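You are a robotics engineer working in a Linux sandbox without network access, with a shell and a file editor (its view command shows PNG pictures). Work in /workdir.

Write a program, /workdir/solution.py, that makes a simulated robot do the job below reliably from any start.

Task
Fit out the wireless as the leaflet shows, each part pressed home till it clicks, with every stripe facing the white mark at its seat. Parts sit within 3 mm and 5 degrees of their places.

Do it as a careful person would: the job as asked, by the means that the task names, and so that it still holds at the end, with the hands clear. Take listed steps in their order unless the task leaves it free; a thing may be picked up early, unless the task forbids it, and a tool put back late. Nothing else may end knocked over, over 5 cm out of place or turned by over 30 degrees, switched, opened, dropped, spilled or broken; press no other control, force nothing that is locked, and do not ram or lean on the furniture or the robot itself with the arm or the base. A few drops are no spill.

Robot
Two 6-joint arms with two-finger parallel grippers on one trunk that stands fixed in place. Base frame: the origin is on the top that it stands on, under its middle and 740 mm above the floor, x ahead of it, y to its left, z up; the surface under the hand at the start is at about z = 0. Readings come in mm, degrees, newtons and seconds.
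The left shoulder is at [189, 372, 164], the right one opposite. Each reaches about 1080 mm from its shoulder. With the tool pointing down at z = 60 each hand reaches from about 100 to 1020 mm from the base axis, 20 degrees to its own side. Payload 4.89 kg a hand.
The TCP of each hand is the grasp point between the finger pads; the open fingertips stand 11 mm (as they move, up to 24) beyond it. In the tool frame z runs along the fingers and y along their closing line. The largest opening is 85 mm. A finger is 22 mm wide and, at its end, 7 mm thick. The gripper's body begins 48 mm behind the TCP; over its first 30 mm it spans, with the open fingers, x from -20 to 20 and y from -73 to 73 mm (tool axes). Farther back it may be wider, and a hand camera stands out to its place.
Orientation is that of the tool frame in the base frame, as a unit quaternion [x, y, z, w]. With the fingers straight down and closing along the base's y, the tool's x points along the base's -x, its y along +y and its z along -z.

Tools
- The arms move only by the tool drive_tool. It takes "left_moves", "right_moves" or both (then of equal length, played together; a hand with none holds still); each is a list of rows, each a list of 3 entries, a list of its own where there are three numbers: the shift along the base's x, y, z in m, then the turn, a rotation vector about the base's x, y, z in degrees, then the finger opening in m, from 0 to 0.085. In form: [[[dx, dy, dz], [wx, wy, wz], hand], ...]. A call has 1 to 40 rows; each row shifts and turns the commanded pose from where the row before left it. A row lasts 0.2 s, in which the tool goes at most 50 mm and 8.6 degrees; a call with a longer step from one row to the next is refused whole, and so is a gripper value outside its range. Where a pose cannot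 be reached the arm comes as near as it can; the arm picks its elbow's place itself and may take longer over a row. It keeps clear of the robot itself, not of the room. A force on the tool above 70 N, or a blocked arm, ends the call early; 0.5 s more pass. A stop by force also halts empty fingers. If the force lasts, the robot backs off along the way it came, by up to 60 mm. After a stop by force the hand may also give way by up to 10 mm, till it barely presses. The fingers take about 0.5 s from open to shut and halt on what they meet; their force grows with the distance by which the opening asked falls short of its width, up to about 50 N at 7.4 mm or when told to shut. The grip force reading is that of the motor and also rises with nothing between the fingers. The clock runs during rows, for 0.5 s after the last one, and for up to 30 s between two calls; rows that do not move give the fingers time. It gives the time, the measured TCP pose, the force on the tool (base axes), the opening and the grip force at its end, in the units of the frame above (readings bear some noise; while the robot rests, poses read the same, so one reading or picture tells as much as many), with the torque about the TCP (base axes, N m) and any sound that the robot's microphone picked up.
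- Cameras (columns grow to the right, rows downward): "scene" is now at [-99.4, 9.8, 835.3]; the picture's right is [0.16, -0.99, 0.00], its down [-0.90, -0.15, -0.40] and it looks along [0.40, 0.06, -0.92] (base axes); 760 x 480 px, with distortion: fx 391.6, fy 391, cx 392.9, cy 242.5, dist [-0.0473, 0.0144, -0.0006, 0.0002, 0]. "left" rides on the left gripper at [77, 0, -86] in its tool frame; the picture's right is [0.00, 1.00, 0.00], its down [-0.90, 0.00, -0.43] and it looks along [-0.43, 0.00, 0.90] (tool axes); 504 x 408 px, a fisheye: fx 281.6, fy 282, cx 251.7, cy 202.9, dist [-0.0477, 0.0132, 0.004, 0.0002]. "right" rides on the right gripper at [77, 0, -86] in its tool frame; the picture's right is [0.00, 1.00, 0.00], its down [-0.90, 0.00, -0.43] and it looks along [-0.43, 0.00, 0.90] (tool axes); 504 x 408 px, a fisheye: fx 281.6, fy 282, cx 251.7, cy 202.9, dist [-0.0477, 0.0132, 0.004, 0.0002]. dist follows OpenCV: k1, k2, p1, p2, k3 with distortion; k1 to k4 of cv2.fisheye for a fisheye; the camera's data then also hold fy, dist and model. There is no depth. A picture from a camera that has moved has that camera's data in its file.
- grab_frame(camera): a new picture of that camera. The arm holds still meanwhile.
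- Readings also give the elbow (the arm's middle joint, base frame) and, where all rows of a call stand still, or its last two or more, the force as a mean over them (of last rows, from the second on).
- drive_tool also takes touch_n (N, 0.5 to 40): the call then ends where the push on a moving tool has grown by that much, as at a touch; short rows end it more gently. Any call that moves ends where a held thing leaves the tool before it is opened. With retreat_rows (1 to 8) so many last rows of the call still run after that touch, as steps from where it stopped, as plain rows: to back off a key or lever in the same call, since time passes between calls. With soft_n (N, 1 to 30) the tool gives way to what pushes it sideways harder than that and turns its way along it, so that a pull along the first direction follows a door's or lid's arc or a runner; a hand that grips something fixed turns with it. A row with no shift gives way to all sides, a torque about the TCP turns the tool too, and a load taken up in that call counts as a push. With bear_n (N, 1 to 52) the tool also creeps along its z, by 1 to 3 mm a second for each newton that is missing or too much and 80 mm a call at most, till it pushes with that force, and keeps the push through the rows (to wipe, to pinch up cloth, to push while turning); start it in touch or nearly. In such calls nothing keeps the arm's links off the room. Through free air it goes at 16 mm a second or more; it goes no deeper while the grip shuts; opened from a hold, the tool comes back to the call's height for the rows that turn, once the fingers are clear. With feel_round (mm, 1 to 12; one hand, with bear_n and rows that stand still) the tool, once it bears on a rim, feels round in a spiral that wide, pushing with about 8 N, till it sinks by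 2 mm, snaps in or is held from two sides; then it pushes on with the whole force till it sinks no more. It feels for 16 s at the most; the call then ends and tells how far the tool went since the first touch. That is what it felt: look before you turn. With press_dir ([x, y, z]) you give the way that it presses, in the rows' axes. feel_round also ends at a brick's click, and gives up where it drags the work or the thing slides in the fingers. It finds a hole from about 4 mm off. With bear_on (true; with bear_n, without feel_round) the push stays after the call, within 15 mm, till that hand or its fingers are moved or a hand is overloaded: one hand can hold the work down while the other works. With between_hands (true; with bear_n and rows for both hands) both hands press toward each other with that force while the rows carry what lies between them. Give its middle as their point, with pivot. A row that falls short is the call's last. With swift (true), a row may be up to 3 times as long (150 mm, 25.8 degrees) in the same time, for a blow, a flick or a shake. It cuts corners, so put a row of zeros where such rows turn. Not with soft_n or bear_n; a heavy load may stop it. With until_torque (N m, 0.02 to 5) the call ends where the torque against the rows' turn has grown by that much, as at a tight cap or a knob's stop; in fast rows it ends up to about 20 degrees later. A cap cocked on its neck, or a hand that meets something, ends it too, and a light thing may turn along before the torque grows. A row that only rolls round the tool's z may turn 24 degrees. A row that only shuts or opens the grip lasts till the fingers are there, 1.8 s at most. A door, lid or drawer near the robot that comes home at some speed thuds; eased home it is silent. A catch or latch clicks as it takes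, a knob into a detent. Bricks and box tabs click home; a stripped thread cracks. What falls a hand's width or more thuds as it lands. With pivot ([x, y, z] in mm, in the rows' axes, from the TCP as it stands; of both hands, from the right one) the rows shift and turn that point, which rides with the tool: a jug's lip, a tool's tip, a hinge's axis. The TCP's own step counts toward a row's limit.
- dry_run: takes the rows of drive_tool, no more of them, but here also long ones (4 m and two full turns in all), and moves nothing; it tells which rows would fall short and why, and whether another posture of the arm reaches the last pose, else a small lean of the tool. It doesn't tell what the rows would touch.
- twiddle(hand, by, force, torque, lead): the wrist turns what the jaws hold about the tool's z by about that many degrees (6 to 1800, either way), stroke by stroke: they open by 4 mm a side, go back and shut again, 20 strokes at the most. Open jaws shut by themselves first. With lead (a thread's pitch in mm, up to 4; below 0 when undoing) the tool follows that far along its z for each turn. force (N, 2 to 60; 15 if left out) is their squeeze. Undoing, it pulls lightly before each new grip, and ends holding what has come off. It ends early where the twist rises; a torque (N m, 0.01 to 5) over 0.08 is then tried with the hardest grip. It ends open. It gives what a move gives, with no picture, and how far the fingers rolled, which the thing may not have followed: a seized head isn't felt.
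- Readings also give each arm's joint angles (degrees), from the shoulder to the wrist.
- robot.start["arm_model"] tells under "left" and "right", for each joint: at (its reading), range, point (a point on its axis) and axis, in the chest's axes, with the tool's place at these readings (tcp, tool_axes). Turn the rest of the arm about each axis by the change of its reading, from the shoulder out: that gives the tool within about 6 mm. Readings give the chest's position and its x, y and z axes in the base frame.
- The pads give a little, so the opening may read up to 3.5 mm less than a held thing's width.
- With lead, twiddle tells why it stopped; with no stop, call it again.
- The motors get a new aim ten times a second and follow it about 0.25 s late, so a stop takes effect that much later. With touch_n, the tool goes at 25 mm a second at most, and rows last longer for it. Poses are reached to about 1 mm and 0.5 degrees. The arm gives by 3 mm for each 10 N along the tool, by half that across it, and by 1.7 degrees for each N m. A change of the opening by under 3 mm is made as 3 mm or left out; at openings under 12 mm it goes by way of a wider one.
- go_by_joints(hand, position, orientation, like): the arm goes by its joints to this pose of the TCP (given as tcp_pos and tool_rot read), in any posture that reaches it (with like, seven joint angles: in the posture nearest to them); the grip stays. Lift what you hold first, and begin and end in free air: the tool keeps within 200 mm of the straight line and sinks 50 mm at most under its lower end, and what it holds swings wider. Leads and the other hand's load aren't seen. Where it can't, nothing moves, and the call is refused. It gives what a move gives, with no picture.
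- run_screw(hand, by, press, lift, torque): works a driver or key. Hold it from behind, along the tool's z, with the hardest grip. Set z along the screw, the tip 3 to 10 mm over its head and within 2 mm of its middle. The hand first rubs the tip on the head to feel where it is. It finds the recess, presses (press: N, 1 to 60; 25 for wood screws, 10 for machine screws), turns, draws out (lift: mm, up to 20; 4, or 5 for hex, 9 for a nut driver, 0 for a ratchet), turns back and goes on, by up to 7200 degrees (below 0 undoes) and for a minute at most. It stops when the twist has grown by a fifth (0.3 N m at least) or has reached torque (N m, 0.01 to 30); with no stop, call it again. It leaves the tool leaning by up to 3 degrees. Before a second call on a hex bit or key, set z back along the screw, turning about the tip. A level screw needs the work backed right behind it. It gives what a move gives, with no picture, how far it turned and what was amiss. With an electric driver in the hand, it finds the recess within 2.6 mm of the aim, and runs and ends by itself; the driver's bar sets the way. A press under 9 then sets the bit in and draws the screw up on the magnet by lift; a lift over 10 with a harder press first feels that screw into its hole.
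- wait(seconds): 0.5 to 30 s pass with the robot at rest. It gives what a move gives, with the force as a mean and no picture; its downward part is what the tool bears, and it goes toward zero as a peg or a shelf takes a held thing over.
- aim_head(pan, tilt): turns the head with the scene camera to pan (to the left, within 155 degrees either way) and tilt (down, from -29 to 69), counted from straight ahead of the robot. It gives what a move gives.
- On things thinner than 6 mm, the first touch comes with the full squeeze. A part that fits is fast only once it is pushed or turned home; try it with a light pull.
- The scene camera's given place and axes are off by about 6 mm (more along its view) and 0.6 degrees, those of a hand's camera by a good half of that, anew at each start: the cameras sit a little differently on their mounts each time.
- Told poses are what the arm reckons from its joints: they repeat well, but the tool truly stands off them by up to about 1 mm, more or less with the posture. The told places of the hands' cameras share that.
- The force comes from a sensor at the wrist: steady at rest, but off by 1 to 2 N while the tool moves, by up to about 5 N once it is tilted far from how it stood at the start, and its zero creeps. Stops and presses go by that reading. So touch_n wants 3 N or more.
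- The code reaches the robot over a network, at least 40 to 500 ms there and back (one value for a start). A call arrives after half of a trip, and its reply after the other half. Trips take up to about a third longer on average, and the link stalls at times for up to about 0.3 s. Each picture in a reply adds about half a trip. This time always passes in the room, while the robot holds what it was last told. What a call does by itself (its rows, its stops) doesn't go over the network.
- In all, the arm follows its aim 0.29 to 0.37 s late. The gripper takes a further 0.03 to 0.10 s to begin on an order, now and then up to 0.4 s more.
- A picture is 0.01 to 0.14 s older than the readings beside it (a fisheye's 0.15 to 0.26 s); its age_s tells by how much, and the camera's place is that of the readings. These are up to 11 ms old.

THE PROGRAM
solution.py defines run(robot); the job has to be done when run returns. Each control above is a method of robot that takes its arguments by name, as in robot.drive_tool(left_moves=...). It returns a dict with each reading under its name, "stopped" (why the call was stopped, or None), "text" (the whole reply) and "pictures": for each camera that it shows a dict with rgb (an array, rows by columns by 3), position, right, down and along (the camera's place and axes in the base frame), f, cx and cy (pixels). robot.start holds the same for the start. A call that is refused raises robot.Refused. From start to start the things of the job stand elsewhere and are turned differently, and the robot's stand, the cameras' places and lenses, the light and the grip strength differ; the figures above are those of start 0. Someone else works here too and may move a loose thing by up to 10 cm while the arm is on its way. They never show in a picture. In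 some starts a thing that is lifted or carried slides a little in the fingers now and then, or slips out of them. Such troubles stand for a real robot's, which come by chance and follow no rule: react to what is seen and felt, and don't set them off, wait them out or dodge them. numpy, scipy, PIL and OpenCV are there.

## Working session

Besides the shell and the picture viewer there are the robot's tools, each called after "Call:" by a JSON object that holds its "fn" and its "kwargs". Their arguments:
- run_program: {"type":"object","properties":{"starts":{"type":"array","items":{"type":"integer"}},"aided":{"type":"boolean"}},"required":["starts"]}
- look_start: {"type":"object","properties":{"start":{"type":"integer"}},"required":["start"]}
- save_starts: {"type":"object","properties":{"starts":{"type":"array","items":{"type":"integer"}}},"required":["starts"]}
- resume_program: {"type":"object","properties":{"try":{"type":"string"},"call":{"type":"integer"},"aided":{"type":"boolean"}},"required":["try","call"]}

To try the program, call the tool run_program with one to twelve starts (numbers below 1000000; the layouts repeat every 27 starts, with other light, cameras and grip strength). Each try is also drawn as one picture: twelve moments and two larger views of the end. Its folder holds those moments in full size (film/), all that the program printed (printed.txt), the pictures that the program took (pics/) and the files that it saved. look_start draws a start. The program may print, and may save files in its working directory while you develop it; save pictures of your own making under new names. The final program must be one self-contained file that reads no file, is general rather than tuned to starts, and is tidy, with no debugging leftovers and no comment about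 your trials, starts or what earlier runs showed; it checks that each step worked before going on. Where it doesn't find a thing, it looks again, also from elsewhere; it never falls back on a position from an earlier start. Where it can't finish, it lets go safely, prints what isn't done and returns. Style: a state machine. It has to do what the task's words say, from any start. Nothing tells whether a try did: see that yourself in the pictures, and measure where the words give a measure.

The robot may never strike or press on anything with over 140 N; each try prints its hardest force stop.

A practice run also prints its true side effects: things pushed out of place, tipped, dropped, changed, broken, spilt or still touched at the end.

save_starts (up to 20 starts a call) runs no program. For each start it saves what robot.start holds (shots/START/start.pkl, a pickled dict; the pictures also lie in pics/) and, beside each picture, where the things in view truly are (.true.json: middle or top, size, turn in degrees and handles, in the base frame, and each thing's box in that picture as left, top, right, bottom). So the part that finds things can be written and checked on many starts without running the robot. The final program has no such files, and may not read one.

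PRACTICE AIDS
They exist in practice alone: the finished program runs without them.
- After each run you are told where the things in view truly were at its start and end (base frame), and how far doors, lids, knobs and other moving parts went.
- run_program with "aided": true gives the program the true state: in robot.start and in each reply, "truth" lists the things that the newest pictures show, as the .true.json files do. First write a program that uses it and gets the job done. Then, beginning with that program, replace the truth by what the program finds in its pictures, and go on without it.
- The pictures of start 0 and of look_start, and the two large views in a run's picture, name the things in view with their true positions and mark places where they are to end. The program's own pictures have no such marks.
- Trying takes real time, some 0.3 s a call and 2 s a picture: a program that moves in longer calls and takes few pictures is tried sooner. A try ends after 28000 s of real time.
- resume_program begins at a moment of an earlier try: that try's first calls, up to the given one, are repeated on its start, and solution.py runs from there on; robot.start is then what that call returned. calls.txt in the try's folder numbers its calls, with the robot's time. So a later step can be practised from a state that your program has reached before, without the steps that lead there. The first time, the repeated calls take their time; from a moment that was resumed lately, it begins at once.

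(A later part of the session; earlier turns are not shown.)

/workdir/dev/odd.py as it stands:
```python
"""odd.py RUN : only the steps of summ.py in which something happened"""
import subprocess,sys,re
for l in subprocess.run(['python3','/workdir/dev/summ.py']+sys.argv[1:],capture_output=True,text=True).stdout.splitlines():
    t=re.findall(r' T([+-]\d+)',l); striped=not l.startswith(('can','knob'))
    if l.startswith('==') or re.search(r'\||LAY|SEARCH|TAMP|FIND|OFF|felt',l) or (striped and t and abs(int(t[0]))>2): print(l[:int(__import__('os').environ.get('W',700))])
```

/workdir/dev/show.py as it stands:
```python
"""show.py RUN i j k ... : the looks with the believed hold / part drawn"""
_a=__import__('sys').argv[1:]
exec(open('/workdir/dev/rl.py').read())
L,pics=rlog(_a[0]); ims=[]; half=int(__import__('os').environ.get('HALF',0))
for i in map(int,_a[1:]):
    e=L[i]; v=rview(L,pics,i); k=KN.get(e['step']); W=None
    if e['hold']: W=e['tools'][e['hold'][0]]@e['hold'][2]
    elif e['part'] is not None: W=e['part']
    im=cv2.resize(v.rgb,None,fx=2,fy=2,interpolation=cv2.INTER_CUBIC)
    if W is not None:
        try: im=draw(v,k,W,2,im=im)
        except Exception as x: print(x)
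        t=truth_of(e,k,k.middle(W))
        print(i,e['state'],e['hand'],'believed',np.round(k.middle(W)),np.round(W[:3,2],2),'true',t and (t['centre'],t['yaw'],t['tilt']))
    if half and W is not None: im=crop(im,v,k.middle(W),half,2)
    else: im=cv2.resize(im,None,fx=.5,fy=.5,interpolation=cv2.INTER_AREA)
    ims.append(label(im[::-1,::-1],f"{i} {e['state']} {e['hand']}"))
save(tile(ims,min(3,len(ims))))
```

Call:
{"fn": "run_program", "kwargs": {"starts": [73,74,75,76,77,78,79,80], "aided": true}}

```text
start 73: the program ran to its end; ended at 1999 s after 887 calls; force stops 0; side effects: none; picture: runs/028_start73/film.png
truly, at the start (base frame, mm): wireless case middle [336.0, -65.0, 33.0], turned -90.0 degrees; red valve middle [469.0, 29.0, 15.0], turned -45.0 degrees; gold valve middle [174.0, -95.0, 15.0], turned 141.0 degrees; grey valve middle [188.0, 167.0, 18.0], turned 74.0 degrees; clear valve middle [285.0, -499.0, 19.0], turned 0.0 degrees; blue valve middle [473.0, -158.0, 17.0], turned -147.0 degrees; green coil middle [465.0, 195.0, 15.0], turned 7.0 degrees; screening can middle [359.0, 164.0, 22.0], turned -30.0 degrees; orange coil middle [160.0, -253.0, 15.0], turned -118.0 degrees; screening can middle [474.0, -54.0, 22.0], turned -9.0 degrees; fluted knob middle [407.0, 356.0, 9.0], turned 154.0 degrees; fluted knob middle [102.0, -97.0, 9.0], turned 150.0 degrees; tuning dial middle [446.0, -275.0, 11.0], turned -40.0 degrees; wireless leaflet middle [629.0, -58.0, 133.0], turned -91.0 degrees; short valve rack middle [266.0, -365.0, 11.0], turned -90.0 degrees; coffer lid middle [645.0, -525.0, 59.0], turned to -0.0 degrees (shut 0.0, open 100.0)
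truly, at the end (base frame, mm): wireless case middle [336.0, -65.0, 33.0], turned -90.0 degrees; red valve middle [388.0, 55.0, 97.0], turned -90.0 degrees; gold valve middle [388.0, -5.0, 101.0], turned -90.0 degrees; grey valve middle [388.0, -65.0, 104.0], turned -89.0 degrees; clear valve middle [388.0, -125.0, 107.0], turned -91.0 degrees; blue valve middle [388.0, -185.0, 102.0], turned -89.0 degrees; screening can middle [296.0, 55.0, 88.0], turned 21.0 degrees; orange coil middle [296.0, -185.0, 84.0], turned -90.0 degrees; screening can middle [481.0, 251.0, 23.0], turned 119.0 degrees; fluted knob middle [291.0, -125.0, 63.0], turned 125.0 degrees; fluted knob middle [291.0, -5.0, 63.0], turned 141.0 degrees; tuning dial middle [296.0, -65.0, 65.0], turned -89.0 degrees; wireless leaflet middle [629.0, -58.0, 133.0], turned -91.0 degrees
truly, parts that move: coffer lid turns from 0 (shut) to 100 (open) degrees: -0 at the start, -0 to -0 on the way, -0 at the end
Not done: can at MEDIUM
end 1998.5 cpu 92 MB 246

start 74: the program ran to its end; ended at 1180 s after 587 calls; force stops 0; side effects: none; picture: runs/028_start74/film.png
truly, at the start (base frame, mm): wireless case middle [347.0, -155.0, 33.0], turned -87.0 degrees; red valve middle [160.0, 272.0, 15.0], turned -72.0 degrees; gold valve middle [173.0, -35.0, 15.0], turned -125.0 degrees; grey valve middle [182.0, 144.0, 18.0], turned 143.0 degrees; clear valve middle [382.0, -553.0, 19.0], turned 17.0 degrees; blue valve middle [324.0, -378.0, 17.0], turned 19.0 degrees; green coil middle [185.0, -226.0, 15.0], turned -150.0 degrees; screening can middle [205.0, 321.0, 22.0], turned -40.0 degrees; orange coil middle [499.0, -458.0, 15.0], turned -38.0 degrees; screening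 can middle [419.0, -453.0, 22.0], turned 65.0 degrees; fluted knob middle [176.0, 65.0, 9.0], turned -110.0 degrees; fluted knob middle [212.0, -622.0, 9.0], turned 128.0 degrees; tuning dial middle [416.0, -375.0, 11.0], turned -177.0 degrees; short valve rack middle [266.0, -465.0, 11.0], turned -90.0 degrees; wireless leaflet middle [579.0, -128.0, 133.0], turned -86.0 degrees; coffer lid middle [646.0, -625.0, 59.0], turned to -0.0 degrees (shut 0.0, open 100.0)
truly, at the end (base frame, mm): wireless case middle [347.0, -156.0, 33.0], turned -86.0 degrees; red valve middle [391.0, -33.0, 97.0], turned -87.0 degrees; gold valve middle [395.0, -93.0, 101.0], turned -86.0 degrees; grey valve middle [399.0, -152.0, 104.0], turned -86.0 degrees; clear valve middle [402.0, -212.0, 107.0], turned -87.0 degrees; blue valve middle [406.0, -272.0, 102.0], turned -86.0 degrees; screening can middle [299.0, -38.0, 88.0], turned -6.0 degrees; screening can middle [314.0, -278.0, 88.0], turned -6.0 degrees; fluted knob middle [298.0, -99.0, 63.0], turned -47.0 degrees; fluted knob middle [305.0, -218.0, 63.0], turned 72.0 degrees; tuning dial middle [307.0, -158.0, 65.0], turned -88.0 degrees; wireless leaflet middle [579.0, -128.0, 133.0], turned -86.0 degrees; long valve rack middle [266.0, 150.0, 11.0], turned -90.0 degrees; short valve rack middle [266.0, -465.0, 11.0], turned -90.0 degrees
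truly, parts that move: coffer lid turns from 0 (shut) to 100 (open) degrees: -0 at the start, -0 to -0 on the way, -0 at the end
end 1180.0 cpu 62 MB 238

start 75: the program ran to its end; ended at 1304 s after 575 calls; force stops 0; side effects: none; picture: runs/028_start75/film.png
truly, at the start (base frame, mm): wireless case middle [346.0, -28.0, 33.0], turned 88.0 degrees; red valve middle [330.0, 407.0, 15.0], turned 11.0 degrees; gold valve middle [441.0, 238.0, 15.0], turned -98.0 degrees; grey valve middle [199.0, 390.0, 18.0], turned -157.0 degrees; clear valve middle [371.0, -285.0, 19.0], turned 173.0 degrees; blue valve middle [190.0, -75.0, 17.0], turned 164.0 degrees; green coil middle [482.0, 111.0, 15.0], turned 170.0 degrees; screening can middle [134.0, 138.0, 22.0], turned 0.0 degrees; orange coil middle [125.0, -183.0, 15.0], turned -119.0 degrees; screening can middle [495.0, -282.0, 22.0], turned 128.0 degrees; fluted knob middle [419.0, 320.0, 9.0], turned 153.0 degrees; fluted knob middle [490.0, -56.0, 9.0], turned -58.0 degrees; tuning dial middle [401.0, -467.0, 11.0], turned -29.0 degrees; coffer lid middle [645.0, -475.0, 59.0], turned to -0.0 degrees (shut 0.0, open 100.0); spares coffer middle [646.0, -475.0, 28.0], turned -84.0 degrees; wireless leaflet middle [630.0, -8.0, 133.0], turned -90.0 degrees
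truly, at the end (base frame, mm): wireless case middle [346.0, -28.0, 33.0], turned 88.0 degrees; red valve middle [290.0, -146.0, 97.0], turned 88.0 degrees; gold valve middle [292.0, -86.0, 101.0], turned 88.0 degrees; grey valve middle [294.0, -26.0, 104.0], turned 89.0 degrees; clear valve middle [296.0, 34.0, 107.0], turned 88.0 degrees; blue valve middle [297.0, 94.0, 102.0], turned 89.0 degrees; screening can middle [389.0, 91.0, 88.0], turned 8.0 degrees; screening can middle [382.0, -149.0, 88.0], turned 98.0 degrees; fluted knob middle [393.0, 31.0, 63.0], turned 122.0 degrees; fluted knob middle [389.0, -89.0, 63.0], turned -89.0 degrees; tuning dial middle [386.0, -29.0, 65.0], turned 88.0 degrees; short valve rack middle [266.0, -315.0, 11.0], turned -90.0 degrees; wireless leaflet middle [630.0, -8.0, 133.0], turned -90.0 degrees
truly, parts that move: coffer lid turns from 0 (shut) to 100 (open) degrees: -0 at the start, -0 to -0 on the way, -0 at the end
end 1303.5 cpu 60 MB 245

start 76: the program ran to its end; ended at 1254 s after 617 calls; force stops 0; side effects: none; picture: runs/028_start76/film.png
truly, at the start (base frame, mm): wireless case middle [316.0, 80.0, 33.0], turned -175.0 degrees; red valve middle [486.0, 280.0, 15.0], turned 43.0 degrees; gold valve middle [247.0, 526.0, 15.0], turned -160.0 degrees; grey valve middle [344.0, 273.0, 18.0], turned -6.0 degrees; clear valve middle [451.0, -179.0, 19.0], turned 147.0 degrees; blue valve middle [259.0, -397.0, 17.0], turned -57.0 degrees; green coil middle [428.0, 310.0, 15.0], turned 179.0 degrees; screening can middle [81.0, 156.0, 22.0], turned 123.0 degrees; orange coil middle [374.0, -225.0, 15.0], turned 49.0 degrees; screening can middle [308.0, -87.0, 22.0],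 turned -146.0 degrees; fluted knob middle [355.0, 357.0, 9.0], turned 96.0 degrees; fluted knob middle [369.0, -306.0, 9.0], turned 7.0 degrees; tuning dial middle [493.0, -293.0, 11.0], turned 0.0 degrees; wireless leaflet middle [625.0, 35.0, 133.0], turned -90.0 degrees; long valve rack middle [266.0, 350.0, 11.0], turned -90.0 degrees; coffer lid middle [645.0, -425.0, 59.0], turned to -0.0 degrees (shut 0.0, open 100.0)
truly, at the end (base frame, mm): wireless case middle [316.0, 80.0, 33.0], turned -175.0 degrees; red valve middle [440.0, 39.0, 97.0], turned -174.0 degrees; gold valve middle [381.0, 34.0, 101.0], turned -174.0 degrees; grey valve middle [321.0, 28.0, 104.0], turned -175.0 degrees; clear valve middle [261.0, 23.0, 107.0], turned -174.0 degrees; blue valve middle [201.0, 18.0, 102.0], turned -175.0 degrees; screening can middle [193.0, 109.0, 88.0], turned -15.0 degrees; orange coil middle [193.0, 109.0, 84.0], turned -175.0 degrees; screening can middle [432.0, 131.0, 88.0], turned -165.0 degrees; fluted knob middle [372.0, 130.0, 63.0], turned 108.0 degrees; fluted knob middle [253.0, 120.0, 63.0], turned 66.0 degrees; tuning dial middle [313.0, 120.0, 65.0], turned -175.0 degrees; wireless leaflet middle [625.0, 35.0, 133.0], turned -90.0 degrees; long valve rack middle [266.0, 350.0, 11.0], turned -90.0 degrees
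truly, parts that move: coffer lid turns from 0 (shut) to 100 (open) degrees: -0 at the start, -0 to -0 on the way, -0 at the end
end 1254.2 cpu 70 MB 245

start 77: the program ran to its end; ended at 1387 s after 604 calls; force stops 0; side effects: none; picture: runs/028_start77/film.png
truly, at the start (base frame, mm): wireless case middle [254.0, 33.0, 33.0], turned -180.0 degrees; red valve middle [461.0, 175.0, 15.0], turned -73.0 degrees; gold valve middle [217.0, 397.0, 15.0], turned 28.0 degrees; grey valve middle [336.0, 394.0, 18.0], turned 14.0 degrees; clear valve middle [138.0, -212.0, 19.0], turned 29.0 degrees; blue valve middle [240.0, -160.0, 17.0], turned 73.0 degrees; green coil middle [206.0, 225.0, 15.0], turned 75.0 degrees; screening can middle [437.0, 389.0, 22.0], turned 179.0 degrees; orange coil middle [481.0, -277.0, 15.0], turned 97.0 degrees; screening can middle [367.0, -221.0, 22.0], turned 0.0 degrees; fluted knob middle [556.0, 243.0, 9.0], turned -110.0 degrees; fluted knob middle [471.0, -120.0, 9.0], turned 82.0 degrees; tuning dial middle [451.0, -210.0, 11.0], turned -92.0 degrees; wireless leaflet middle [625.0, -15.0, 133.0], turned -90.0 degrees; long valve rack middle [309.0, 283.0, 11.0], turned -72.0 degrees; coffer lid middle [645.0, -475.0, 59.0], turned to -0.0 degrees (shut 0.0, open 100.0)
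truly, at the end (base frame, mm): wireless case middle [254.0, 33.0, 33.0], turned -180.0 degrees; red valve middle [374.0, -18.0, 97.0], turned -180.0 degrees; gold valve middle [314.0, -18.0, 101.0], turned 180.0 degrees; grey valve middle [254.0, -19.0, 104.0], turned 180.0 degrees; clear valve middle [194.0, -19.0, 107.0], turned -180.0 degrees; blue valve middle [134.0, -19.0, 102.0], turned 179.0 degrees; screening can middle [134.0, 73.0, 88.0], turned -69.0 degrees; screening can middle [374.0, 74.0, 88.0], turned -180.0 degrees; fluted knob middle [194.0, 78.0, 63.0], turned 176.0 degrees; fluted knob middle [314.0, 79.0, 63.0], turned 107.0 degrees; tuning dial middle [254.0, 73.0, 65.0], turned -179.0 degrees; wireless leaflet middle [625.0, -15.0, 133.0], turned -90.0 degrees; short valve rack middle [266.0, -315.0, 11.0], turned -90.0 degrees; long valve rack middle [309.0, 283.0, 11.0], turned -72.0 degrees
truly, parts that move: coffer lid turns from 0 (shut) to 100 (open) degrees: -0 at the start, -0 to -0 on the way, -0 at the end
end 1386.5 cpu 62 MB 243

start 78: the program ran to its end; ended at 1431 s after 660 calls; force stops 0; side effects: none; picture: runs/028_start78/film.png
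truly, at the start (base frame, mm): wireless case middle [212.0, -59.0, 33.0], turned -89.0 degrees; red valve middle [262.0, 345.0, 15.0], turned 149.0 degrees; gold valve middle [204.0, 201.0, 19.0], turned 160.0 degrees; grey valve middle [235.0, 275.0, 18.0], turned 107.0 degrees; clear valve middle [280.0, -513.0, 19.0], turned -46.0 degrees; blue valve middle [376.0, -535.0, 17.0], turned 11.0 degrees; green coil middle [463.0, -19.0, 15.0], turned -63.0 degrees; screening can middle [482.0, 331.0, 22.0], turned -68.0 degrees; orange coil middle [442.0, -205.0, 15.0], turned -87.0 degrees; screening can middle [399.0, -302.0, 22.0], turned -13.0 degrees; fluted knob middle [487.0, 184.0, 9.0], turned -91.0 degrees; fluted knob middle [359.0, -172.0, 9.0], turned 72.0 degrees; tuning dial middle [433.0, -126.0, 11.0], turned -95.0 degrees; wireless leaflet middle [625.0, -65.0, 133.0], turned -90.0 degrees; coffer lid middle [645.0, -525.0, 59.0], turned to -0.0 degrees (shut 0.0, open 100.0); long valve rack middle [300.0, 281.0, 11.0], turned -105.0 degrees
truly, at the end (base frame, mm): wireless case middle [212.0, -59.0, 33.0], turned -89.0 degrees; red valve middle [261.0, 63.0, 97.0], turned -88.0 degrees; gold valve middle [262.0, 3.0, 101.0], turned -88.0 degrees; grey valve middle [264.0, -57.0, 104.0], turned -88.0 degrees; clear valve middle [265.0, -117.0, 107.0], turned -88.0 degrees; blue valve middle [267.0, -177.0, 102.0], turned -88.0 degrees; screening can middle [169.0, 60.0, 88.0], turned 21.0 degrees; screening can middle [175.0, -180.0, 88.0], turned 82.0 degrees; fluted knob middle [168.0, -120.0, 63.0], turned -73.0 degrees; fluted knob middle [165.0, 0.0, 63.0], turned 96.0 degrees; tuning dial middle [172.0, -60.0, 65.0], turned -89.0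 degrees; short valve rack middle [266.0, -365.0, 11.0], turned -90.0 degrees
truly, parts that move: coffer lid turns from 0 (shut) to 100 (open) degrees: -0 at the start, -0 to -0 on the way, -0 at the end
end 1430.9 cpu 96 MB 241

start 79: the program ran to its end; ended at 1164 s after 579 calls; force stops 0; side effects: none; picture: runs/028_start79/film.png
truly, at the start (base frame, mm): wireless case middle [331.0, 64.0, 33.0], turned -90.0 degrees; red valve middle [310.0, 461.0, 15.0], turned -149.0 degrees; gold valve middle [187.0, 48.0, 15.0], turned -21.0 degrees; grey valve middle [244.0, 401.0, 18.0], turned -48.0 degrees; clear valve middle [464.0, -178.0, 19.0], turned 171.0 degrees; blue valve middle [404.0, -396.0, 17.0], turned -123.0 degrees; green coil middle [149.0, 190.0, 15.0], turned -30.0 degrees; screening can middle [353.0, 374.0, 22.0], turned 148.0 degrees; orange coil middle [479.0, 11.0, 15.0], turned -161.0 degrees; screening can middle [76.0, -278.0, 22.0], turned -136.0 degrees; fluted knob middle [362.0, 497.0, 9.0], turned -5.0 degrees; fluted knob middle [566.0, -179.0, 9.0], turned 152.0 degrees; tuning dial middle [364.0, -218.0, 11.0], turned -54.0 degrees; wireless leaflet middle [625.0, 85.0, 133.0], turned -90.0 degrees; coffer lid middle [645.0, -375.0, 59.0], turned to -0.0 degrees (shut 0.0, open 100.0); spares coffer middle [646.0, -375.0, 28.0], turned -84.0 degrees
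truly, at the end (base frame, mm): wireless case middle [330.0, 65.0, 33.0], turned -89.0 degrees; red valve middle [381.0, 185.0, 97.0], turned -89.0 degrees; gold valve middle [382.0, 125.0, 101.0], turned -89.0 degrees; grey valve middle [382.0, 65.0, 104.0], turned -89.0 degrees; clear valve middle [383.0, 5.0, 107.0], turned -90.0 degrees; blue valve middle [383.0, -55.0, 102.0], turned -89.0 degrees; screening can middle [289.0, 184.0, 88.0], turned -139.0 degrees; screening can middle [291.0, -56.0, 88.0], turned -99.0 degrees; fluted knob middle [285.0, 124.0, 63.0], turned -86.0 degrees; fluted knob middle [286.0, 4.0, 63.0], turned 174.0 degrees; tuning dial middle [290.0, 64.0, 65.0], turned -90.0 degrees; short valve rack middle [266.0, -215.0, 11.0], turned -90.0 degrees; wireless leaflet middle [625.0, 85.0, 133.0], turned -90.0 degrees
truly, parts that move: coffer lid turns from 0 (shut) to 100 (open) degrees: -0 at the start, -0 to -0 on the way, -0 at the end
end 1163.6 cpu 69 MB 247

start 80: the program ran to its end; ended at 1275 s after 581 calls; force stops 0; side effects: none; picture: runs/028_start80/film.png
truly, at the start (base frame, mm): wireless case middle [344.0, -156.0, 33.0], turned -93.0 degrees; red valve middle [171.0, -110.0, 15.0], turned 3.0 degrees; gold valve middle [364.0, 84.0, 15.0], turned 176.0 degrees; grey valve middle [86.0, 204.0, 18.0], turned 58.0 degrees; clear valve middle [353.0, -379.0, 19.0], turned 62.0 degrees; blue valve middle [213.0, -348.0, 17.0], turned 132.0 degrees; green coil middle [346.0, 222.0, 15.0], turned 148.0 degrees; screening can middle [461.0, 217.0, 22.0], turned -110.0 degrees; orange coil middle [453.0, -471.0, 15.0], turned -36.0 degrees; screening can middle [227.0, -645.0,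 22.0], turned 168.0 degrees; fluted knob middle [450.0, 93.0, 9.0], turned 169.0 degrees; fluted knob middle [175.0, -254.0, 9.0], turned -72.0 degrees; tuning dial middle [434.0, -566.0, 11.0], turned 119.0 degrees; wireless leaflet middle [602.0, -113.0, 133.0], turned -95.0 degrees; coffer lid middle [646.0, -625.0, 59.0], turned to -0.0 degrees (shut 0.0, open 100.0); short valve rack middle [259.0, -453.0, 11.0], turned -93.0 degrees
truly, at the end (base frame, mm): wireless case middle [343.0, -157.0, 33.0], turned -93.0 degrees; red valve middle [401.0, -39.0, 97.0], turned -93.0 degrees; gold valve middle [398.0, -99.0, 101.0], turned -93.0 degrees; grey valve middle [395.0, -159.0, 104.0], turned -92.0 degrees; clear valve middle [393.0, -219.0, 107.0], turned -93.0 degrees; blue valve middle [390.0, -279.0, 102.0], turned -93.0 degrees; screening can middle [309.0, -35.0, 88.0], turned -101.0 degrees; screening can middle [298.0, -275.0, 88.0], turned 7.0 degrees; fluted knob middle [296.0, -214.0, 63.0], turned -179.0 degrees; fluted knob middle [301.0, -95.0, 63.0], turned -45.0 degrees; tuning dial middle [303.0, -155.0, 65.0], turned -93.0 degrees; wireless leaflet middle [602.0, -113.0, 133.0], turned -95.0 degrees
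truly, parts that move: coffer lid turns from 0 (shut) to 100 (open) degrees: -0 at the start, -0 to -0 on the way, -0 at the end
end 1275.3 cpu 59 MB 244
```

```bash
cd /workdir && python3 dev/odd.py 028 | cut -c1-400
```

```text
== 028_start73
orange #85 r0.51 |#87 pass_to_top: the orange coil is not plainly seen in the hand| FIND_IN_HAND |#89 found 0.74 8| r0.51 v0.52 s |#99 lower: the case is not where it was| s h19.3 h19.3 felt 6.8 [ 2.8 -0.5] K1.2 F27.7 i0.7 T+0
can    #118 h69.0 h69.0 felt 68.9 [1. 5.6] |#128 feel_round: the can does not go in| h69.4 h69.4 felt 68.7 [-5.7 1. ] h68.8 h68.8 felt 68.8 [0.9 5.9] LAY_DOWN PASS_BACK h68.8 h68.8 felt 68.9 [-5.8 1.6] h68.8 h68.8 felt 68.8 [1.5 6.1] h69.0 h69.0 felt 69.0 [0.8 5.7] LAY_DOWN PASS_BACK h69.1 h69.1 felt 69.1 [1.7 5.8] h68.6 h68.6 felt 68.6 [-6.3 0.1] h69.2 h69.2 felt 69.0 [2.1 6.6] LAY_DOWN PASS_BACK
       #209 |#209 Not done: can at MEDIUM|
== 028_start74
== 028_start75
knob   #132 h8.0 h7.8 felt -0.2 [-0.6 -3.1] F27. i0.0 T+34
== 028_start76
red va #18 |#19 grasp: the fingers missed the red valve| s |#29 lower: the case is not where it was| s h1.4 K1.2 F33.4 i0.6 T+1
blue v #59 s h3.5 K-1.2 TAMP F27.2 i-0.3 T+0
== 028_start77
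can    #104 r0.53 |#108 pass_to_top: the can is not plainly seen in the hand| FIND_IN_HAND |#110 found 0.7 2| r0.49 h12.0 h12.0 felt -2.1 [ 0.8 -0.4] F18.2 i0.0 T+111
dial   #121 h9.5 h9.0 felt 1.3 [1.9 0.8] sk 2.4 [-1. -0.2 3.1] a-0.6 F30.3 i1.2 T+1
knob   #127 h7.5 h4.1 TAMP F27.7 i0.0 T-73
== 028_start78
red va #17 LAY_DOWN s h0.9 K0.2 F26.8 i0.1 T+1
grey v #43 |#45 pass_to_top: the hands can't meet| LAY_DOWN LAY_DOWN LAY_DOWN s h2.0 K-0.0 F24.4 i0.6 T+1
can    #104 LAY_DOWN h1.4 F30. i0.0 T+110
== 028_start79
== 028_start80
grey v #39 s h13.9 h13.9 felt 2.1 [ 4. -0.4] K-0.2 F36.6 i0.2 T+1
knob   #128 h7.0 h2.4 TAMP F25. i0.0 T-86
```

```bash
cd /workdir && grep -n "" runs/028_start73/trace.txt | sed -n '/#11[0-9]/,$p' | cut -c1-260 | head -120
```

```text
251:[976s cpu51 #110] pass_to_top 
252:  refit 0.81
253:[1004s cpu52 #112] measure 
254:  sight 1.0
255:  sight 0.98
256:  sight 1.0
257:[1017s cpu53 #115] come_over_seat 
258:[1026s cpu54 #116] lower 
259:touch at 14.4 [-0.6  0.8 -1.3] 
260:touch at 1.4 [-0.7  1.1  1.3] 
261:[1038s cpu54 #117] align 
262:[1038s cpu54 #117] press 
263:  push -0.2 [-1.5  0.2  9.5] 
264:  push -1.5 [-4.4  1.3 17. ] snap
265:[1046s cpu54 #117] inspect 
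266:inspect can 0.89 [-1.  -1.1  0.4] 0.0
267:   TRUTH [-0.  -0.   0.5] yaw 111.0 tilt 0
268:[1049s cpu54 #118] plan_ahead 
269:[1049s cpu54 #118] next_step can
270:[1049s cpu54 #118] approach 
271:[1076s cpu56 #120] grasp 
272:  refit 0.68
273:[1086s cpu57 #121] pass_to_top 
274:  refit 0.93
275:[1112s cpu58 #123] measure 
276:  sight 0.97
277:  sight 0.98
278:  sight 0.96
279:[1123s cpu59 #126] come_over_seat 
280:[1130s cpu59 #127] lower 
281:touch at 69.0 [0.  1.1 0.8] 
282:touch at 69.0 [-0.2  0.8  0.5] 
283:[1140s cpu59 #128] feel_round 
284:   TEXT None ["right joints allow a turn about the tool's z of: [300.0, -40.0]", 'the right tool went since the first touch: [0.7, 6.2, 0.0]']
285:felt 68.9 [1.  5.6] 
286:feel_round: the can does not go in
287:[1158s cpu59 #128] recover 
288:[1161s cpu59 #128] measure 
289:  sight 1.0
290:  sight 0.98
291:  sight 0.98
292:[1177s cpu61 #131] come_over_seat 
293:[1184s cpu61 #132] lower 
294:touch at 69.4 [-0.1  1.  -0.2] 
295:touch at 69.4 [-0.4  0.9 -0.3] 
296:[1194s cpu61 #133] feel_round 
297:   TEXT None ["right joints allow a turn about the tool's z of: [70.0, -270.0]", 'the right tool went since the first touch: [-5.9, 0.7, -0.7]']
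298:felt 68.7 [-5.7  1. ] 
299:feel_round: the can does not go in
300:[1212s cpu61 #133] recover 
301:[1215s cpu61 #133] measure 
302:  sight 0.84
303:  sight 0.92
304:  sight 0.8
305:[1231s cpu62 #136] come_over_seat 
306:[1238s cpu63 #137] lower 
307:touch at 68.8 [0.1 1.  1. ] 
308:touch at 68.8 [-0.1  1.   0.7] 
309:[1248s cpu63 #138] feel_round 
310:   TEXT None ["right joints allow a turn about the tool's z of: [300.0, -40.0]", 'the right tool went since the first touch: [1.1, 6.0, 0.0]']
311:felt 68.8 [0.9 5.9] 
312:feel_round: the can does not go in
313:[1265s cpu63 #138] recover 
314:[1268s cpu63 #138] lay_down 
315:[1268s cpu63 #138] pass_back 
316:  refit 0.73
317:[1287s cpu64 #140] pass_to_top 
318:  refit 0.7
319:[1308s cpu64 #142] measure 
320:  sight 0.8
321:  sight 0.96
322:  sight 0.86
323:[1321s cpu65 #145] come_over_seat 
324:[1328s cpu66 #146] lower 
325:touch at 68.8 [-0.5  0.3  0.3] 
326:touch at 68.8 [-0.3 -0.2  0.3] 
327:[1336s cpu66 #147] feel_round 
328:   TEXT None ["right joints allow a turn about the tool's z of: [60.0, -280.0]", 'the right tool went since the first touch: [-6.0, 1.2, 0.1]']
329:felt 68.9 [-5.8  1.6] 
330:feel_round: the can does not go in
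331:[1353s cpu66 #147] recover 
332:[1356s cpu66 #147] measure 
333:  sight 0.8
334:  sight 0.92
335:  sight 0.85
336:[1372s cpu67 #150] come_over_seat 
337:[1380s cpu68 #151] lower 
338:touch at 68.8 [-0.2  0.2  0.9] 
339:touch at 68.8 [-0.7 -0.1  0.5] 
340:[1390s cpu68 #152] feel_round 
341:   TEXT None ["right joints allow a turn about the tool's z of: [330.0, -10.0]", 'the right tool went since the first touch: [0.8, 6.0, 0.1]']
342:felt 68.8 [1.5 6.1] 
343:feel_round: the can does not go in
344:[1407s cpu68 #152] recover 
345:[1410s cpu68 #152] measure 
346:  sight 0.95
347:  sight 0.95
348:  sight 0.94
349:[1429s cpu72 #155] come_over_seat 
350:[1437s cpu72 #156] lower 
351:touch at 69.0 [0.1 0.2 1.3] 
352:touch at 69.0 [0.1 0.3 0.9] 
353:[1447s cpu72 #157] feel_round 
354:   TEXT None ["right joints allow a turn about the tool's z of: [120.0, -220.0]", 'the right tool went since the first touch: [0.6, 5.9, 0.1]']
355:felt 69.0 [0.8 5.7] 
356:feel_round: the can does not go in
357:[1464s cpu73 #157] recover 
358:[1467s cpu73 #157] lay_down 
359:[1467s cpu73 #157] pass_back 
360:  refit 0.81
361:[1485s cpu74 #159] pass_to_top 
362:  refit 0.73
363:[1502s cpu74 #161] measure 
364:  sight 0.94
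365:  sight 0.92
366:  sight 0.91
367:[1516s cpu75 #164] come_over_seat 
368:[1520s cpu75 #165] lower 
369:touch at 69.1 [0.1 0.  1.4] 
370:touch at 69.1 [-0.3 -0.2  0.6] 
```

View /workdir/runs/028_start73/film.png

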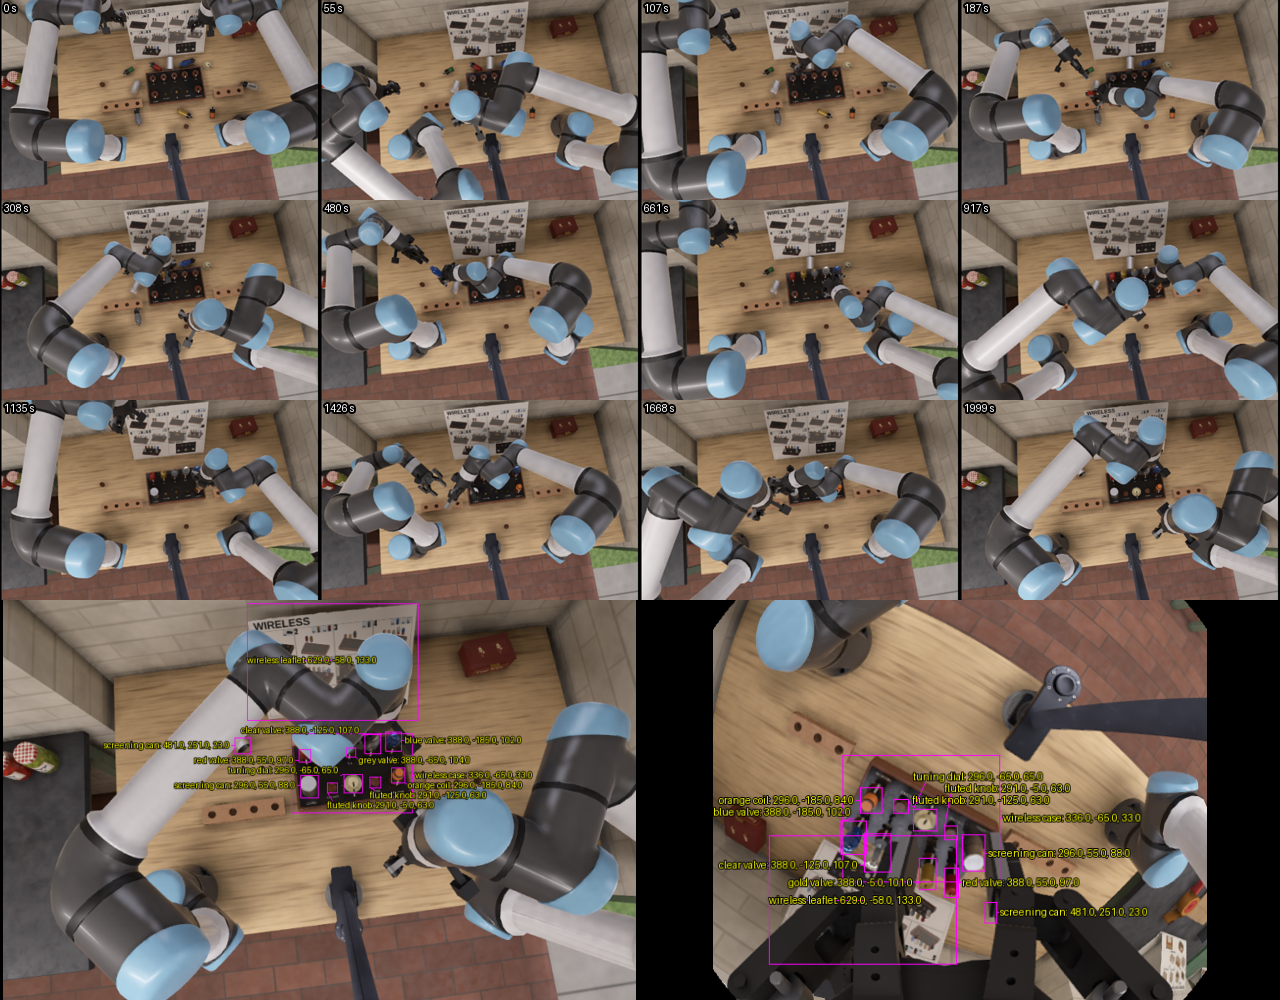

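```bash
cd /workdir && cat src/h_parts.py && HALF=130 python3 dev/show.py 028_start73 118 119 120 121 122 123 124 125
```

```text
# ---------------------------------------------------------------- the parts

BASE_RADIUS, BASE_LOW, BASE_HIGH, STRIPE_RADIUS = 15.0, 14.0, 34.0, 16.0
BASE = [(0, 4), (3, 4), (3, 10.5), (BASE_LOW, 10.5), (BASE_LOW, BASE_RADIUS), (BASE_HIGH, BASE_RADIUS)]
BASE_RIMS = [(BASE_LOW, BASE_RADIUS, -1), (BASE_HIGH, BASE_RADIUS, 0)]


@dataclass(eq=False)
class Kind:
    """A kind of part. Its frame stands at its foot, with z to its top and the stripe toward -y."""
    name: str
    colour: str
    outline: list  # height and radius, from the foot up
    rims: list  # height, radius and the way that the face beside it looks (0 for a change of colour)
    hold: float  # height of the TCP when it is held from above
    lean: float = 90.0  # of its axis above the level, as it rests on the bench
    striped: bool = True
    bore: float = 0.0  # radius of the opening in its foot
    side_lean: float = 0.0  # of a standing kind that has fallen on its side

    def __post_init__(self):
        self.heights, self.radii = np.array(self.outline, float).T
        self.length, self.radius = self.heights[-1], self.radii.max()
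        self.plugs, self.lies = self.outline[:len(BASE)] == BASE, self.lean < 45
        self.crown = self.heights[self.radii > 4.5][-1]  # where its body ends, below any cap

    def radius_at(self, height):
        return np.interp(height, self.heights + 1e-6 * np.arange(len(self.heights)), self.radii, 0, 0)

    def width_at(self, low, high):
        """Its greatest width between two heights."""
        return 2 * self.radius_at(np.linspace(low, high, 16)).max()

    def resting(self, x, y, yaw, slope=0.0):
        """Its pose on the bench, with its middle over x, y and its top (or its x) toward yaw and raised by slope."""
        if not self.lies and not slope:
            return upright([x, y, 0], yaw)
        lean = np.radians(self.lean + slope)
        axis = heading(yaw) * np.cos(lean) + Z * np.sin(lean)
        rise = np.max(self.radii * np.cos(lean) - (self.heights - self.length / 2) * np.sin(lean))
        return frame([x, y, rise], axis, np.cross(axis, heading(yaw + 90))) @ shift(-Z * self.length / 2)

    def middle(self, pose):
        return transform(pose, Z * self.length / 2)

    def place_of(self, pose):
        """Its x, y and yaw, as resting() takes them."""
        return [*self.middle(pose)[:2], bearing(pose[:3, 2 if self.lies else 0])]

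    def askew(self, pose):
        """By how much its axis leans otherwise than when it rests as usual."""
        return abs(90 - angle_between(pose[:3, 2], Z) - self.lean)

    def end_for_end(self, pose):
        return pose @ shift(Z * self.length) @ turn(X * 180)

    @cached_property
    def slabs(self):
        """Cylinders (low, high, radius) that hold it."""
        cuts = [0.0]
        for height in np.arange(1.0, self.length):
            if np.ptp(self.radius_at(np.arange(cuts[-1] + 0.5, height + 1))) > 3 and height - cuts[-1] > 3:
                cuts.append(height)
        cuts.append(self.length)
        return [(low, high, self.width_at(low + 0.5, high - 0.5) / 2) for low, high in zip(cuts, cuts[1:])]

    def solids(self, pose):
        return [cylinder(pose, *slab) for slab in self.slabs]

    def balls(self, pose):
        """Balls that fill it."""
        heights = np.linspace(min(12, self.length / 2), max(self.length - 12, self.length / 2), 6)
        radii = [self.width_at(height - 8, height + 8) / 2 + 1 for height in heights]
        return np.column_stack([transform(pose, heights[:, None] * Z), radii])

    @cached_property
    def skin(self):
        """Points all over it and at its middle, as balls of no size."""
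        heights = np.linspace(0, self.length, 8)
        rings = [*self.outline, *zip(heights, self.radius_at(heights)), (self.length / 2, 0)]
        return np.concatenate([np.insert(ring(radius, 12), [2, 2], [z, 0], 1) for z, radius in rings])

    @cached_property
    def fillings(self):
        """Points well inside it, with the colours that they show in; clear glass only pales what is behind it."""
        def inside(low, high):
            heights = np.linspace(low, high, 4)
            return np.concatenate([np.insert(ring(0.65 * self.radius_at(z), 5), [2, 2], [z, 0], 1) for z in heights])

        base = [(inside(BASE_LOW + 4, BASE_HIGH - 6), "black grey" if self is CLEAR else "black")] * self.plugs
        return base + [(inside(BASE_HIGH + 8 if self.plugs else 4, self.crown - 6), self.colour)] * (self is not CLEAR)

    def cover(self, low, high, inset=2.5):
        """Points within its side view between two heights, counted from its middle."""
        points = patch((low + inset, high - inset), (-24, 24), 3)
        return points[np.abs(points[:, 1]) < self.radius_at(points[:, 0]) - inset] - [self.length / 2, 0]

    def flanks(self, low, high, beyond=5.0):
        heights = np.arange(low, high, 4)
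        radii = self.radius_at(heights) + beyond
        return np.concatenate([np.stack([heights, side * radii], 1) for side in (-1, 1)]) - [self.length / 2, 0]

    @cached_property
    def pattern(self):
        """How it looks on a map."""
        if not self.lies:
            inside = np.concatenate([ring(share * self.radius, 12) for share in (0.3, 0.5, 0.8)])
            around = np.concatenate([ring(self.radius + 5), ring(self.radius + 12)])
            mark = patch((0, 0), (-4, -13), 1.5) if self.striped else inside
            return [(inside, self.colour, 0.8 if self.striped else 0.5), (mark, DARK + " gold grey", 0.5),
                    (around, self.colour, -0.8)]
        low, half = BASE_HIGH if self.plugs else 0.0, self.length / 2
        around = np.concatenate([self.flanks(low + 2, self.crown), patch((self.crown + 5 - half,) * 2, (-10, 10))])
        if not self.plugs:
            around = np.concatenate([around, patch((-5 - half,) * 2, (-16, 16))])
            return [(self.cover(0, self.crown), self.colour, 1.0), (around, self.colour + " black", -0.6)]
        return [(self.cover(low, self.crown), self.colour, 0.6), (around, self.colour, -0.4),
                (self.cover(BASE_LOW, BASE_HIGH), "black", 0.4), (self.flanks(BASE_LOW, BASE_HIGH), "black", -0.15)]

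    def edges(self, eye):
        """Points on the edges that an eye (in its frame) sees, and the way along the edge at each."""
        away, side = np.hypot(eye[0], eye[1]), bearing(eye)
        heights = np.arange(BASE_LOW + 2 if self.plugs else 2, self.crown - 1, 2.5)
        radii = self.radius_at(heights)
        slopes = self.radius_at(heights + 0.5) - self.radius_at(heights - 0.5)
        cosines = (radii + slopes * (eye[2] - heights)) / away
        keep = (np.abs(cosines) < 0.9) & (np.abs(slopes) < 1.2)
        points, ways = [], []
        from_side = self.lies or away > 1.5 * abs(eye[2])
        for sign in (-1, 1) if from_side else ():
            out = heading(side + sign * np.degrees(np.arccos(cosines[keep])))
            points.append(out * radii[keep, None] + Z * heights[keep, None])
            ways.append(out * slopes[keep, None] + Z)
        for height, radius, facing in self.rims:
            out = heading(side + np.arange(0, 360, 10))
            near = (out @ eye - radius) / away
            seen = (near > 0) != (facing * (eye[2] - height) > 0)
            out = out[seen & ((np.abs(near) > 0.35) | (not from_side))]
            points.append(out * radius + Z * height)
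            ways.append(np.cross(Z, out))
        if self.bore and eye[2] < -0.2 * away:
            out = heading(np.arange(0, 360, 10.0))
            points.append(out * self.bore)
            ways.append(np.cross(Z, out))
        return np.concatenate(points), np.concatenate(ways)


def valve(name, colour, bulb, cap, hold, lean):
    top = bulb[-1][0]
    return Kind(name, colour, BASE + bulb + [(top, 3.3), (top + 7, 3.3)] * cap, BASE_RIMS, hold, lean)


def coil(name, colour):
    return Kind(name, colour, BASE + [(34, 14.2), (62, 14.2), (66, 13.5)], BASE_RIMS + [(66, 13.5, 1)], 67, -3)


RED = valve("red valve", "red", [(34, 14.7), (74, 14.7), (79, 13.2), (82, 10.3), (84, 5)], True, 80, -1)
GOLD = valve("gold valve", "gold", [(34, 14.7), (82, 14.7), (87, 13.2), (90, 10.3), (92, 5)], True, 88, -1)
GREY = valve("grey valve", PALE, [(34, 14.6), (66, 18.2), (73, 18.3), (78, 16.8), (84, 12.3), (87, 11.7),
                                  (96, 11.5), (98, 9), (99, 5)], True, 83, 3)
BLUE = valve("blue valve", "blue", [(34, 14.3), (66, 17.7), (76, 18.1), (80, 17), (86, 12), (89, 11.3),
                                    (99, 11.2), (102, 7)], False, 84, 3)
CLEAR = valve("clear valve", PALE, [(34, 14.3), (72, 19.3), (85, 19.6), (89, 18), (95, 13), (98, 12),
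                                    (109, 11.8), (112, 7)], False, 92, 5)
GREEN, ORANGE = coil("green coil", "green"), coil("orange coil", "orange")
CAN = Kind("can", PALE, [(0, 22), (73, 22), (75, 21)], [(0, 22, -1), (0, 22, 0), (74.5, 21.5, 1), (74.5, 21.5, 0)],
           75, 0, striped=False, bore=20.0)
SKIRT = 3.0
DIAL = Kind("dial", "cream", [(0, 24), (SKIRT, 24), (SKIRT, 14.6), (21, 14.6)],
            [(0, 24, -1), (SKIRT, 24, 1), (21, 14.6, 1)], 29, side_lean=-27.0)
KNOB = Kind("knob", "brown", [(0, 13), (18, 13)], [(0, 13, -1), (18, 13, 1)], 28, striped=False)

SURELY, PLAINLY, FAINTLY = 0.6, 0.53, 0.42  # scores of a part's fit to pictures
RESTING_SLACK = {True: (1.2, 6, 6, 8, 2), False: (5, 5, 0.2, 0.2, 0.2)}  # for lying and for standing parts


def fit_outline(kind, sightings, guess, slack, reach=3.0):
    """Fits the part's edges to views, each given with the pose of the frame that the part is fixed in.

    The slack is how far the guess may be off along its axes and about its x and y. Returns the pose in that
    frame and the share of the edge points that found an edge.
    """
    pivot = shift(Z * kind.length / 2)
    pose, moved, share = guess, np.zeros(5), 0.0
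    offsets = np.linspace(-3, 3, 25)
    for blur in reach * np.geomspace(1, 0.01, 16):
        rows, targets, weights, hits = [], [], [], []
        for view, holder in sightings:
            place = holder @ pose
            points, ways = kind.edges(transform(inverse(place), view.eye))
            world = transform(place, points)
            pixels = view.project(world)
            distance = np.linalg.norm(world - view.eye, axis=1)
            clear = view.camera.sees(pixels, 6) & (lookup(view.blocked, pixels, cv2.INTER_NEAREST) > distance + 20)
            if clear.sum() < 8:
                continue
            points, ways, world, pixels = points[clear], ways[clear], world[clear], pixels[clear]
            normals = unit(view.project(transform(place, points + 0.1 * ways)) - pixels)[:, ::-1] * [1, -1]
            pulls = np.sum((view.project(world[:, None] + place[:3, :3].T) - pixels[:, None]) * normals[:, None], 2)
            twists = np.cross(points - pivot[:3, 3], pulls)[:, :2] * np.pi / 180
            spread = max(1.1, blur * view.camera.focal[0] / distance.mean())
            along = pixels[:, None] + normals[:, None] * (offsets * spread)[:, None]
            inner, outer = (lookup(view.colours, along + side * normals[:, None]) for side in (-0.75, 0.75))
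            strength = np.sum((outer - inner) ** 2, 2)
            votes = (strength / (1 + strength / 2500)) ** 1.5 * np.exp(-offsets ** 2 / 2) + 1e-3
            rows.append(np.concatenate([pulls, twists], 1))
            targets.append(votes @ offsets * spread / votes.sum(1) * 1.4)
            middle = strength[:, 9:16].max(1)
            weights.append(middle / (middle + 120) / spread ** 2)
            hits.append((middle > 60) & (middle > 0.7 * strength[:, 4:21].max(1)))
        if not rows:
            return guess, 0.0
        rows, targets, weights = np.concatenate(rows), np.concatenate(targets), np.concatenate(weights)
        prior = 4 / np.square(slack)
        change = np.linalg.solve(rows.T * weights @ rows + np.diag(prior), rows.T * weights @ targets - prior * moved)
        moved += change
        pose = pose @ pivot @ shift(change[:3]) @ turn([*change[3:], 0]) @ inverse(pivot)
        share = np.concatenate(hits).mean()
    return pose, share


def colour_fits(kind, sightings, poses):
    """For each of the poses, the share of the part's inside that shows in its colours."""
    fits, counts = np.zeros((2, len(poses)))
    for view, holder in sightings:
        for points, colours in kind.fillings:
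            points = place_balls(holder @ poses, points)[..., :3]
            pixels = view.project(points)
            shown = view.shows(points, pixels)
            fits += np.sum(lookup(view.layer(colours), pixels) * shown, 1)
            counts += shown.sum(1)
    return fits / np.maximum(counts, 12)


def bore_shows(sightings, pose):
    """1 if a foot that faces a view has a shaft's dark hole in its middle, -1 if it has none; else 0."""
    view, foot = min(((view, holder @ pose) for view, holder in sightings),
                     key=lambda each: unit(each[0].eye - each[1][:3, 3]) @ each[1][:3, 2])
    if unit(view.eye - foot[:3, 3]) @ foot[:3, 2] > -0.3:
        return 0
    middle, around = (lookup(view.grey, view.project(transform(foot, np.insert(points, 2, 0, 1))))
                      for points in (patch((-2, 2), (-2, 2), 1), ring(7)))
    return 1 if middle.min() < np.median(around) - 0.3 else -1


def fit_and_score(kind, sightings, guess, slack):
    """How plainly the sightings show the part near the guess, and its pose."""
    pose, share = fit_outline(kind, sightings, guess, slack, reach=4.0)
    if kind.plugs:
        return 0.7 * share + 0.3 * colour_fits(kind, sightings, pose[None])[0], pose
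    return share + (0 if kind.lies else 0.15 * bore_shows(sightings, pose)), pose


def best_fit(kind, sightings, guesses, slack):
    """The best score and pose from the first of the guesses, which is favoured, and the likeliest others."""
    guesses = np.array(guesses)
    others = guesses[1:][np.argsort(-colour_fits(kind, sightings, guesses)[1:])[:10]]
    fits = [fit_and_score(kind, sightings, guess, slack) for guess in [guesses[0], *others]]
    return max([fits[0]] + [(score - 0.03, pose) for score, pose in fits[1:]], key=lambda fit: fit[0])


def fit_resting(kind, views, guess):
    """The pose of a part on the bench, from a guess that may be some way off along its axis."""
    sightings = [(view, np.eye(4)) for view in views]
    fits = [fit_outline(kind, sightings, guess @ shift(Z * along), RESTING_SLACK[kind.lies])
            for along in ((0, -6, 6) if kind.lies else (0,))]
    return max(fits, key=lambda fit: fit[1])


def mouth_darkness(view, pose):
    """How much darker than the wood a can's foot end looks."""
    disc = np.column_stack([np.concatenate([ring(8, 8), ring(14, 12)]), np.zeros(20)])
    return -np.median(lookup(view.tones, view.project(transform(pose, disc)))[:, 0])


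def shows_anode(view, pose):
    """Whether a pale valve is darker along its middle than at its flanks, as only the clear one is."""
    def shade(offsets):
        return np.median(lookup(view.tones, view.project(middle + np.outer(offsets, side)[:, None]))[..., 0])

    middle = transform(pose, np.arange(56, 78, 2.0)[:, None] * Z)
    side = unit(np.cross(view.eye - pose[:3, 3], pose[:3, 2]))
    return shade([-2, 0, 2]) - shade([-13, -10, 10, 13]) < -0.07


def shade_round(view, pose, angles):
    """The brightness of a base at these angles round its axis."""
    points = heading(angles) * STRIPE_RADIUS + np.arange(17.0, 31.5, 1.5)[:, None, None] * Z
    return np.median(lookup(view.grey, view.project(transform(pose, points))), 0)


def stripe_in(shades):
    """The index at which a stripe stands out most from shades taken a degree apart, and by how much it does."""
    core, flank = np.convolve(shades, np.ones(11) / 11, "same"), np.convolve(shades, np.ones(5) / 5, "same")
    contrast = core[15:-15] - np.maximum(flank[2:-28], flank[28:-2])
    best = 15 + contrast.argmax()
    near = np.arange(best - 13, best + 14)
    weights = np.clip(shades[near] - core[best] + 0.7 * contrast.max(), 0, 0.5 * abs(contrast.max())) + 1e-9
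    return near @ weights / weights.sum(), contrast.max()


def dial_turned(view, pose):
    """The dial's pose, turned so that its -y lies along the black stripe; and how plainly that shows."""
    stripe = np.array([[0, -r, 21.3] for r in np.arange(1.5, 13.0)] + [[0, -r, 4.0] for r in np.arange(17, 23.0)])

    def contrast(yaws, offsets, inside, outside):
        across = np.add.outer(offsets, [-outside, -inside, inside, outside])
        local = stripe + across[..., None, None] * X
        points = transform(pose, np.einsum("aij,bcdj->abcdi", spins(yaws)[:, :3, :3], local))
        a, b, c, d = np.moveaxis(lookup(view.grey, view.project(points)), 2, 0)
        return np.sqrt(np.maximum(a - b, 0) * np.maximum(d - c, 0)).mean(2).max(1)

    yaws = np.arange(0, 360, 4.0)
    plain = contrast(yaws, np.array([-1.0, 0, 1]), 0.8, 3.2)
    yaws = yaws[plain.argmax()] + np.arange(-14, 14.1, 0.5)
    fine = contrast(yaws, np.arange(-2, 2.1, 0.1), 1.1, 2.1)
    best = np.average(yaws, weights=np.maximum(fine - 0.9 * fine.max(), 1e-9))
    return pose @ turn(Z * best), plain.max()


def stripe_off(kind, view, pose):
    """By how much an upright part's stripe is seen to be turned from the pose's -y; 0 if none shows."""
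    if kind.plugs:
        index, contrast = stripe_in(shade_round(view, pose, -90 + np.arange(-45.0, 46)))
        return index - 45 if contrast > 0.3 else 0.0
    return wrap(bearing(dial_turned(view, pose)[0][:3, 0]) - bearing(pose[:3, 0])) if kind.striped else 0.0
118 approach left believed [475. -52.  20.] [ 0.99 -0.15 -0.01] true ([474.0, -54.0, 22.0], -9.0, 90)
119 approach left believed [472. -55.  20.] [ 0.99 -0.16 -0.01] true ([474.0, -54.0, 22.0], -9.0, 90)
120 grasp left believed [474. -55.  90.] [ 0.99 -0.16 -0.  ] true ([474.0, -55.0, 92.0], 123.0, 90)
121 pass_to_top left believed [290. 184. 147.] [-0.54 -0.45  0.71] true ([291.0, 183.0, 148.0], -19.0, 136)
122 pass_to_top right believed [290. 184. 147.] [-0.54 -0.45  0.71] true ([291.0, 183.0, 148.0], -19.0, 136)
123 measure left believed [291. 184. 148.] [-0.52 -0.46  0.72] true ([290.0, 184.0, 147.0], 22.0, 136)
124 measure left believed [291. 184. 148.] [-0.52 -0.46  0.72] true ([291.0, 184.0, 147.0], 143.0, 136)
125 measure left believed [291. 183. 148.] [-0.51 -0.46  0.72] true ([291.0, 184.0, 148.0], -83.0, 136)
```

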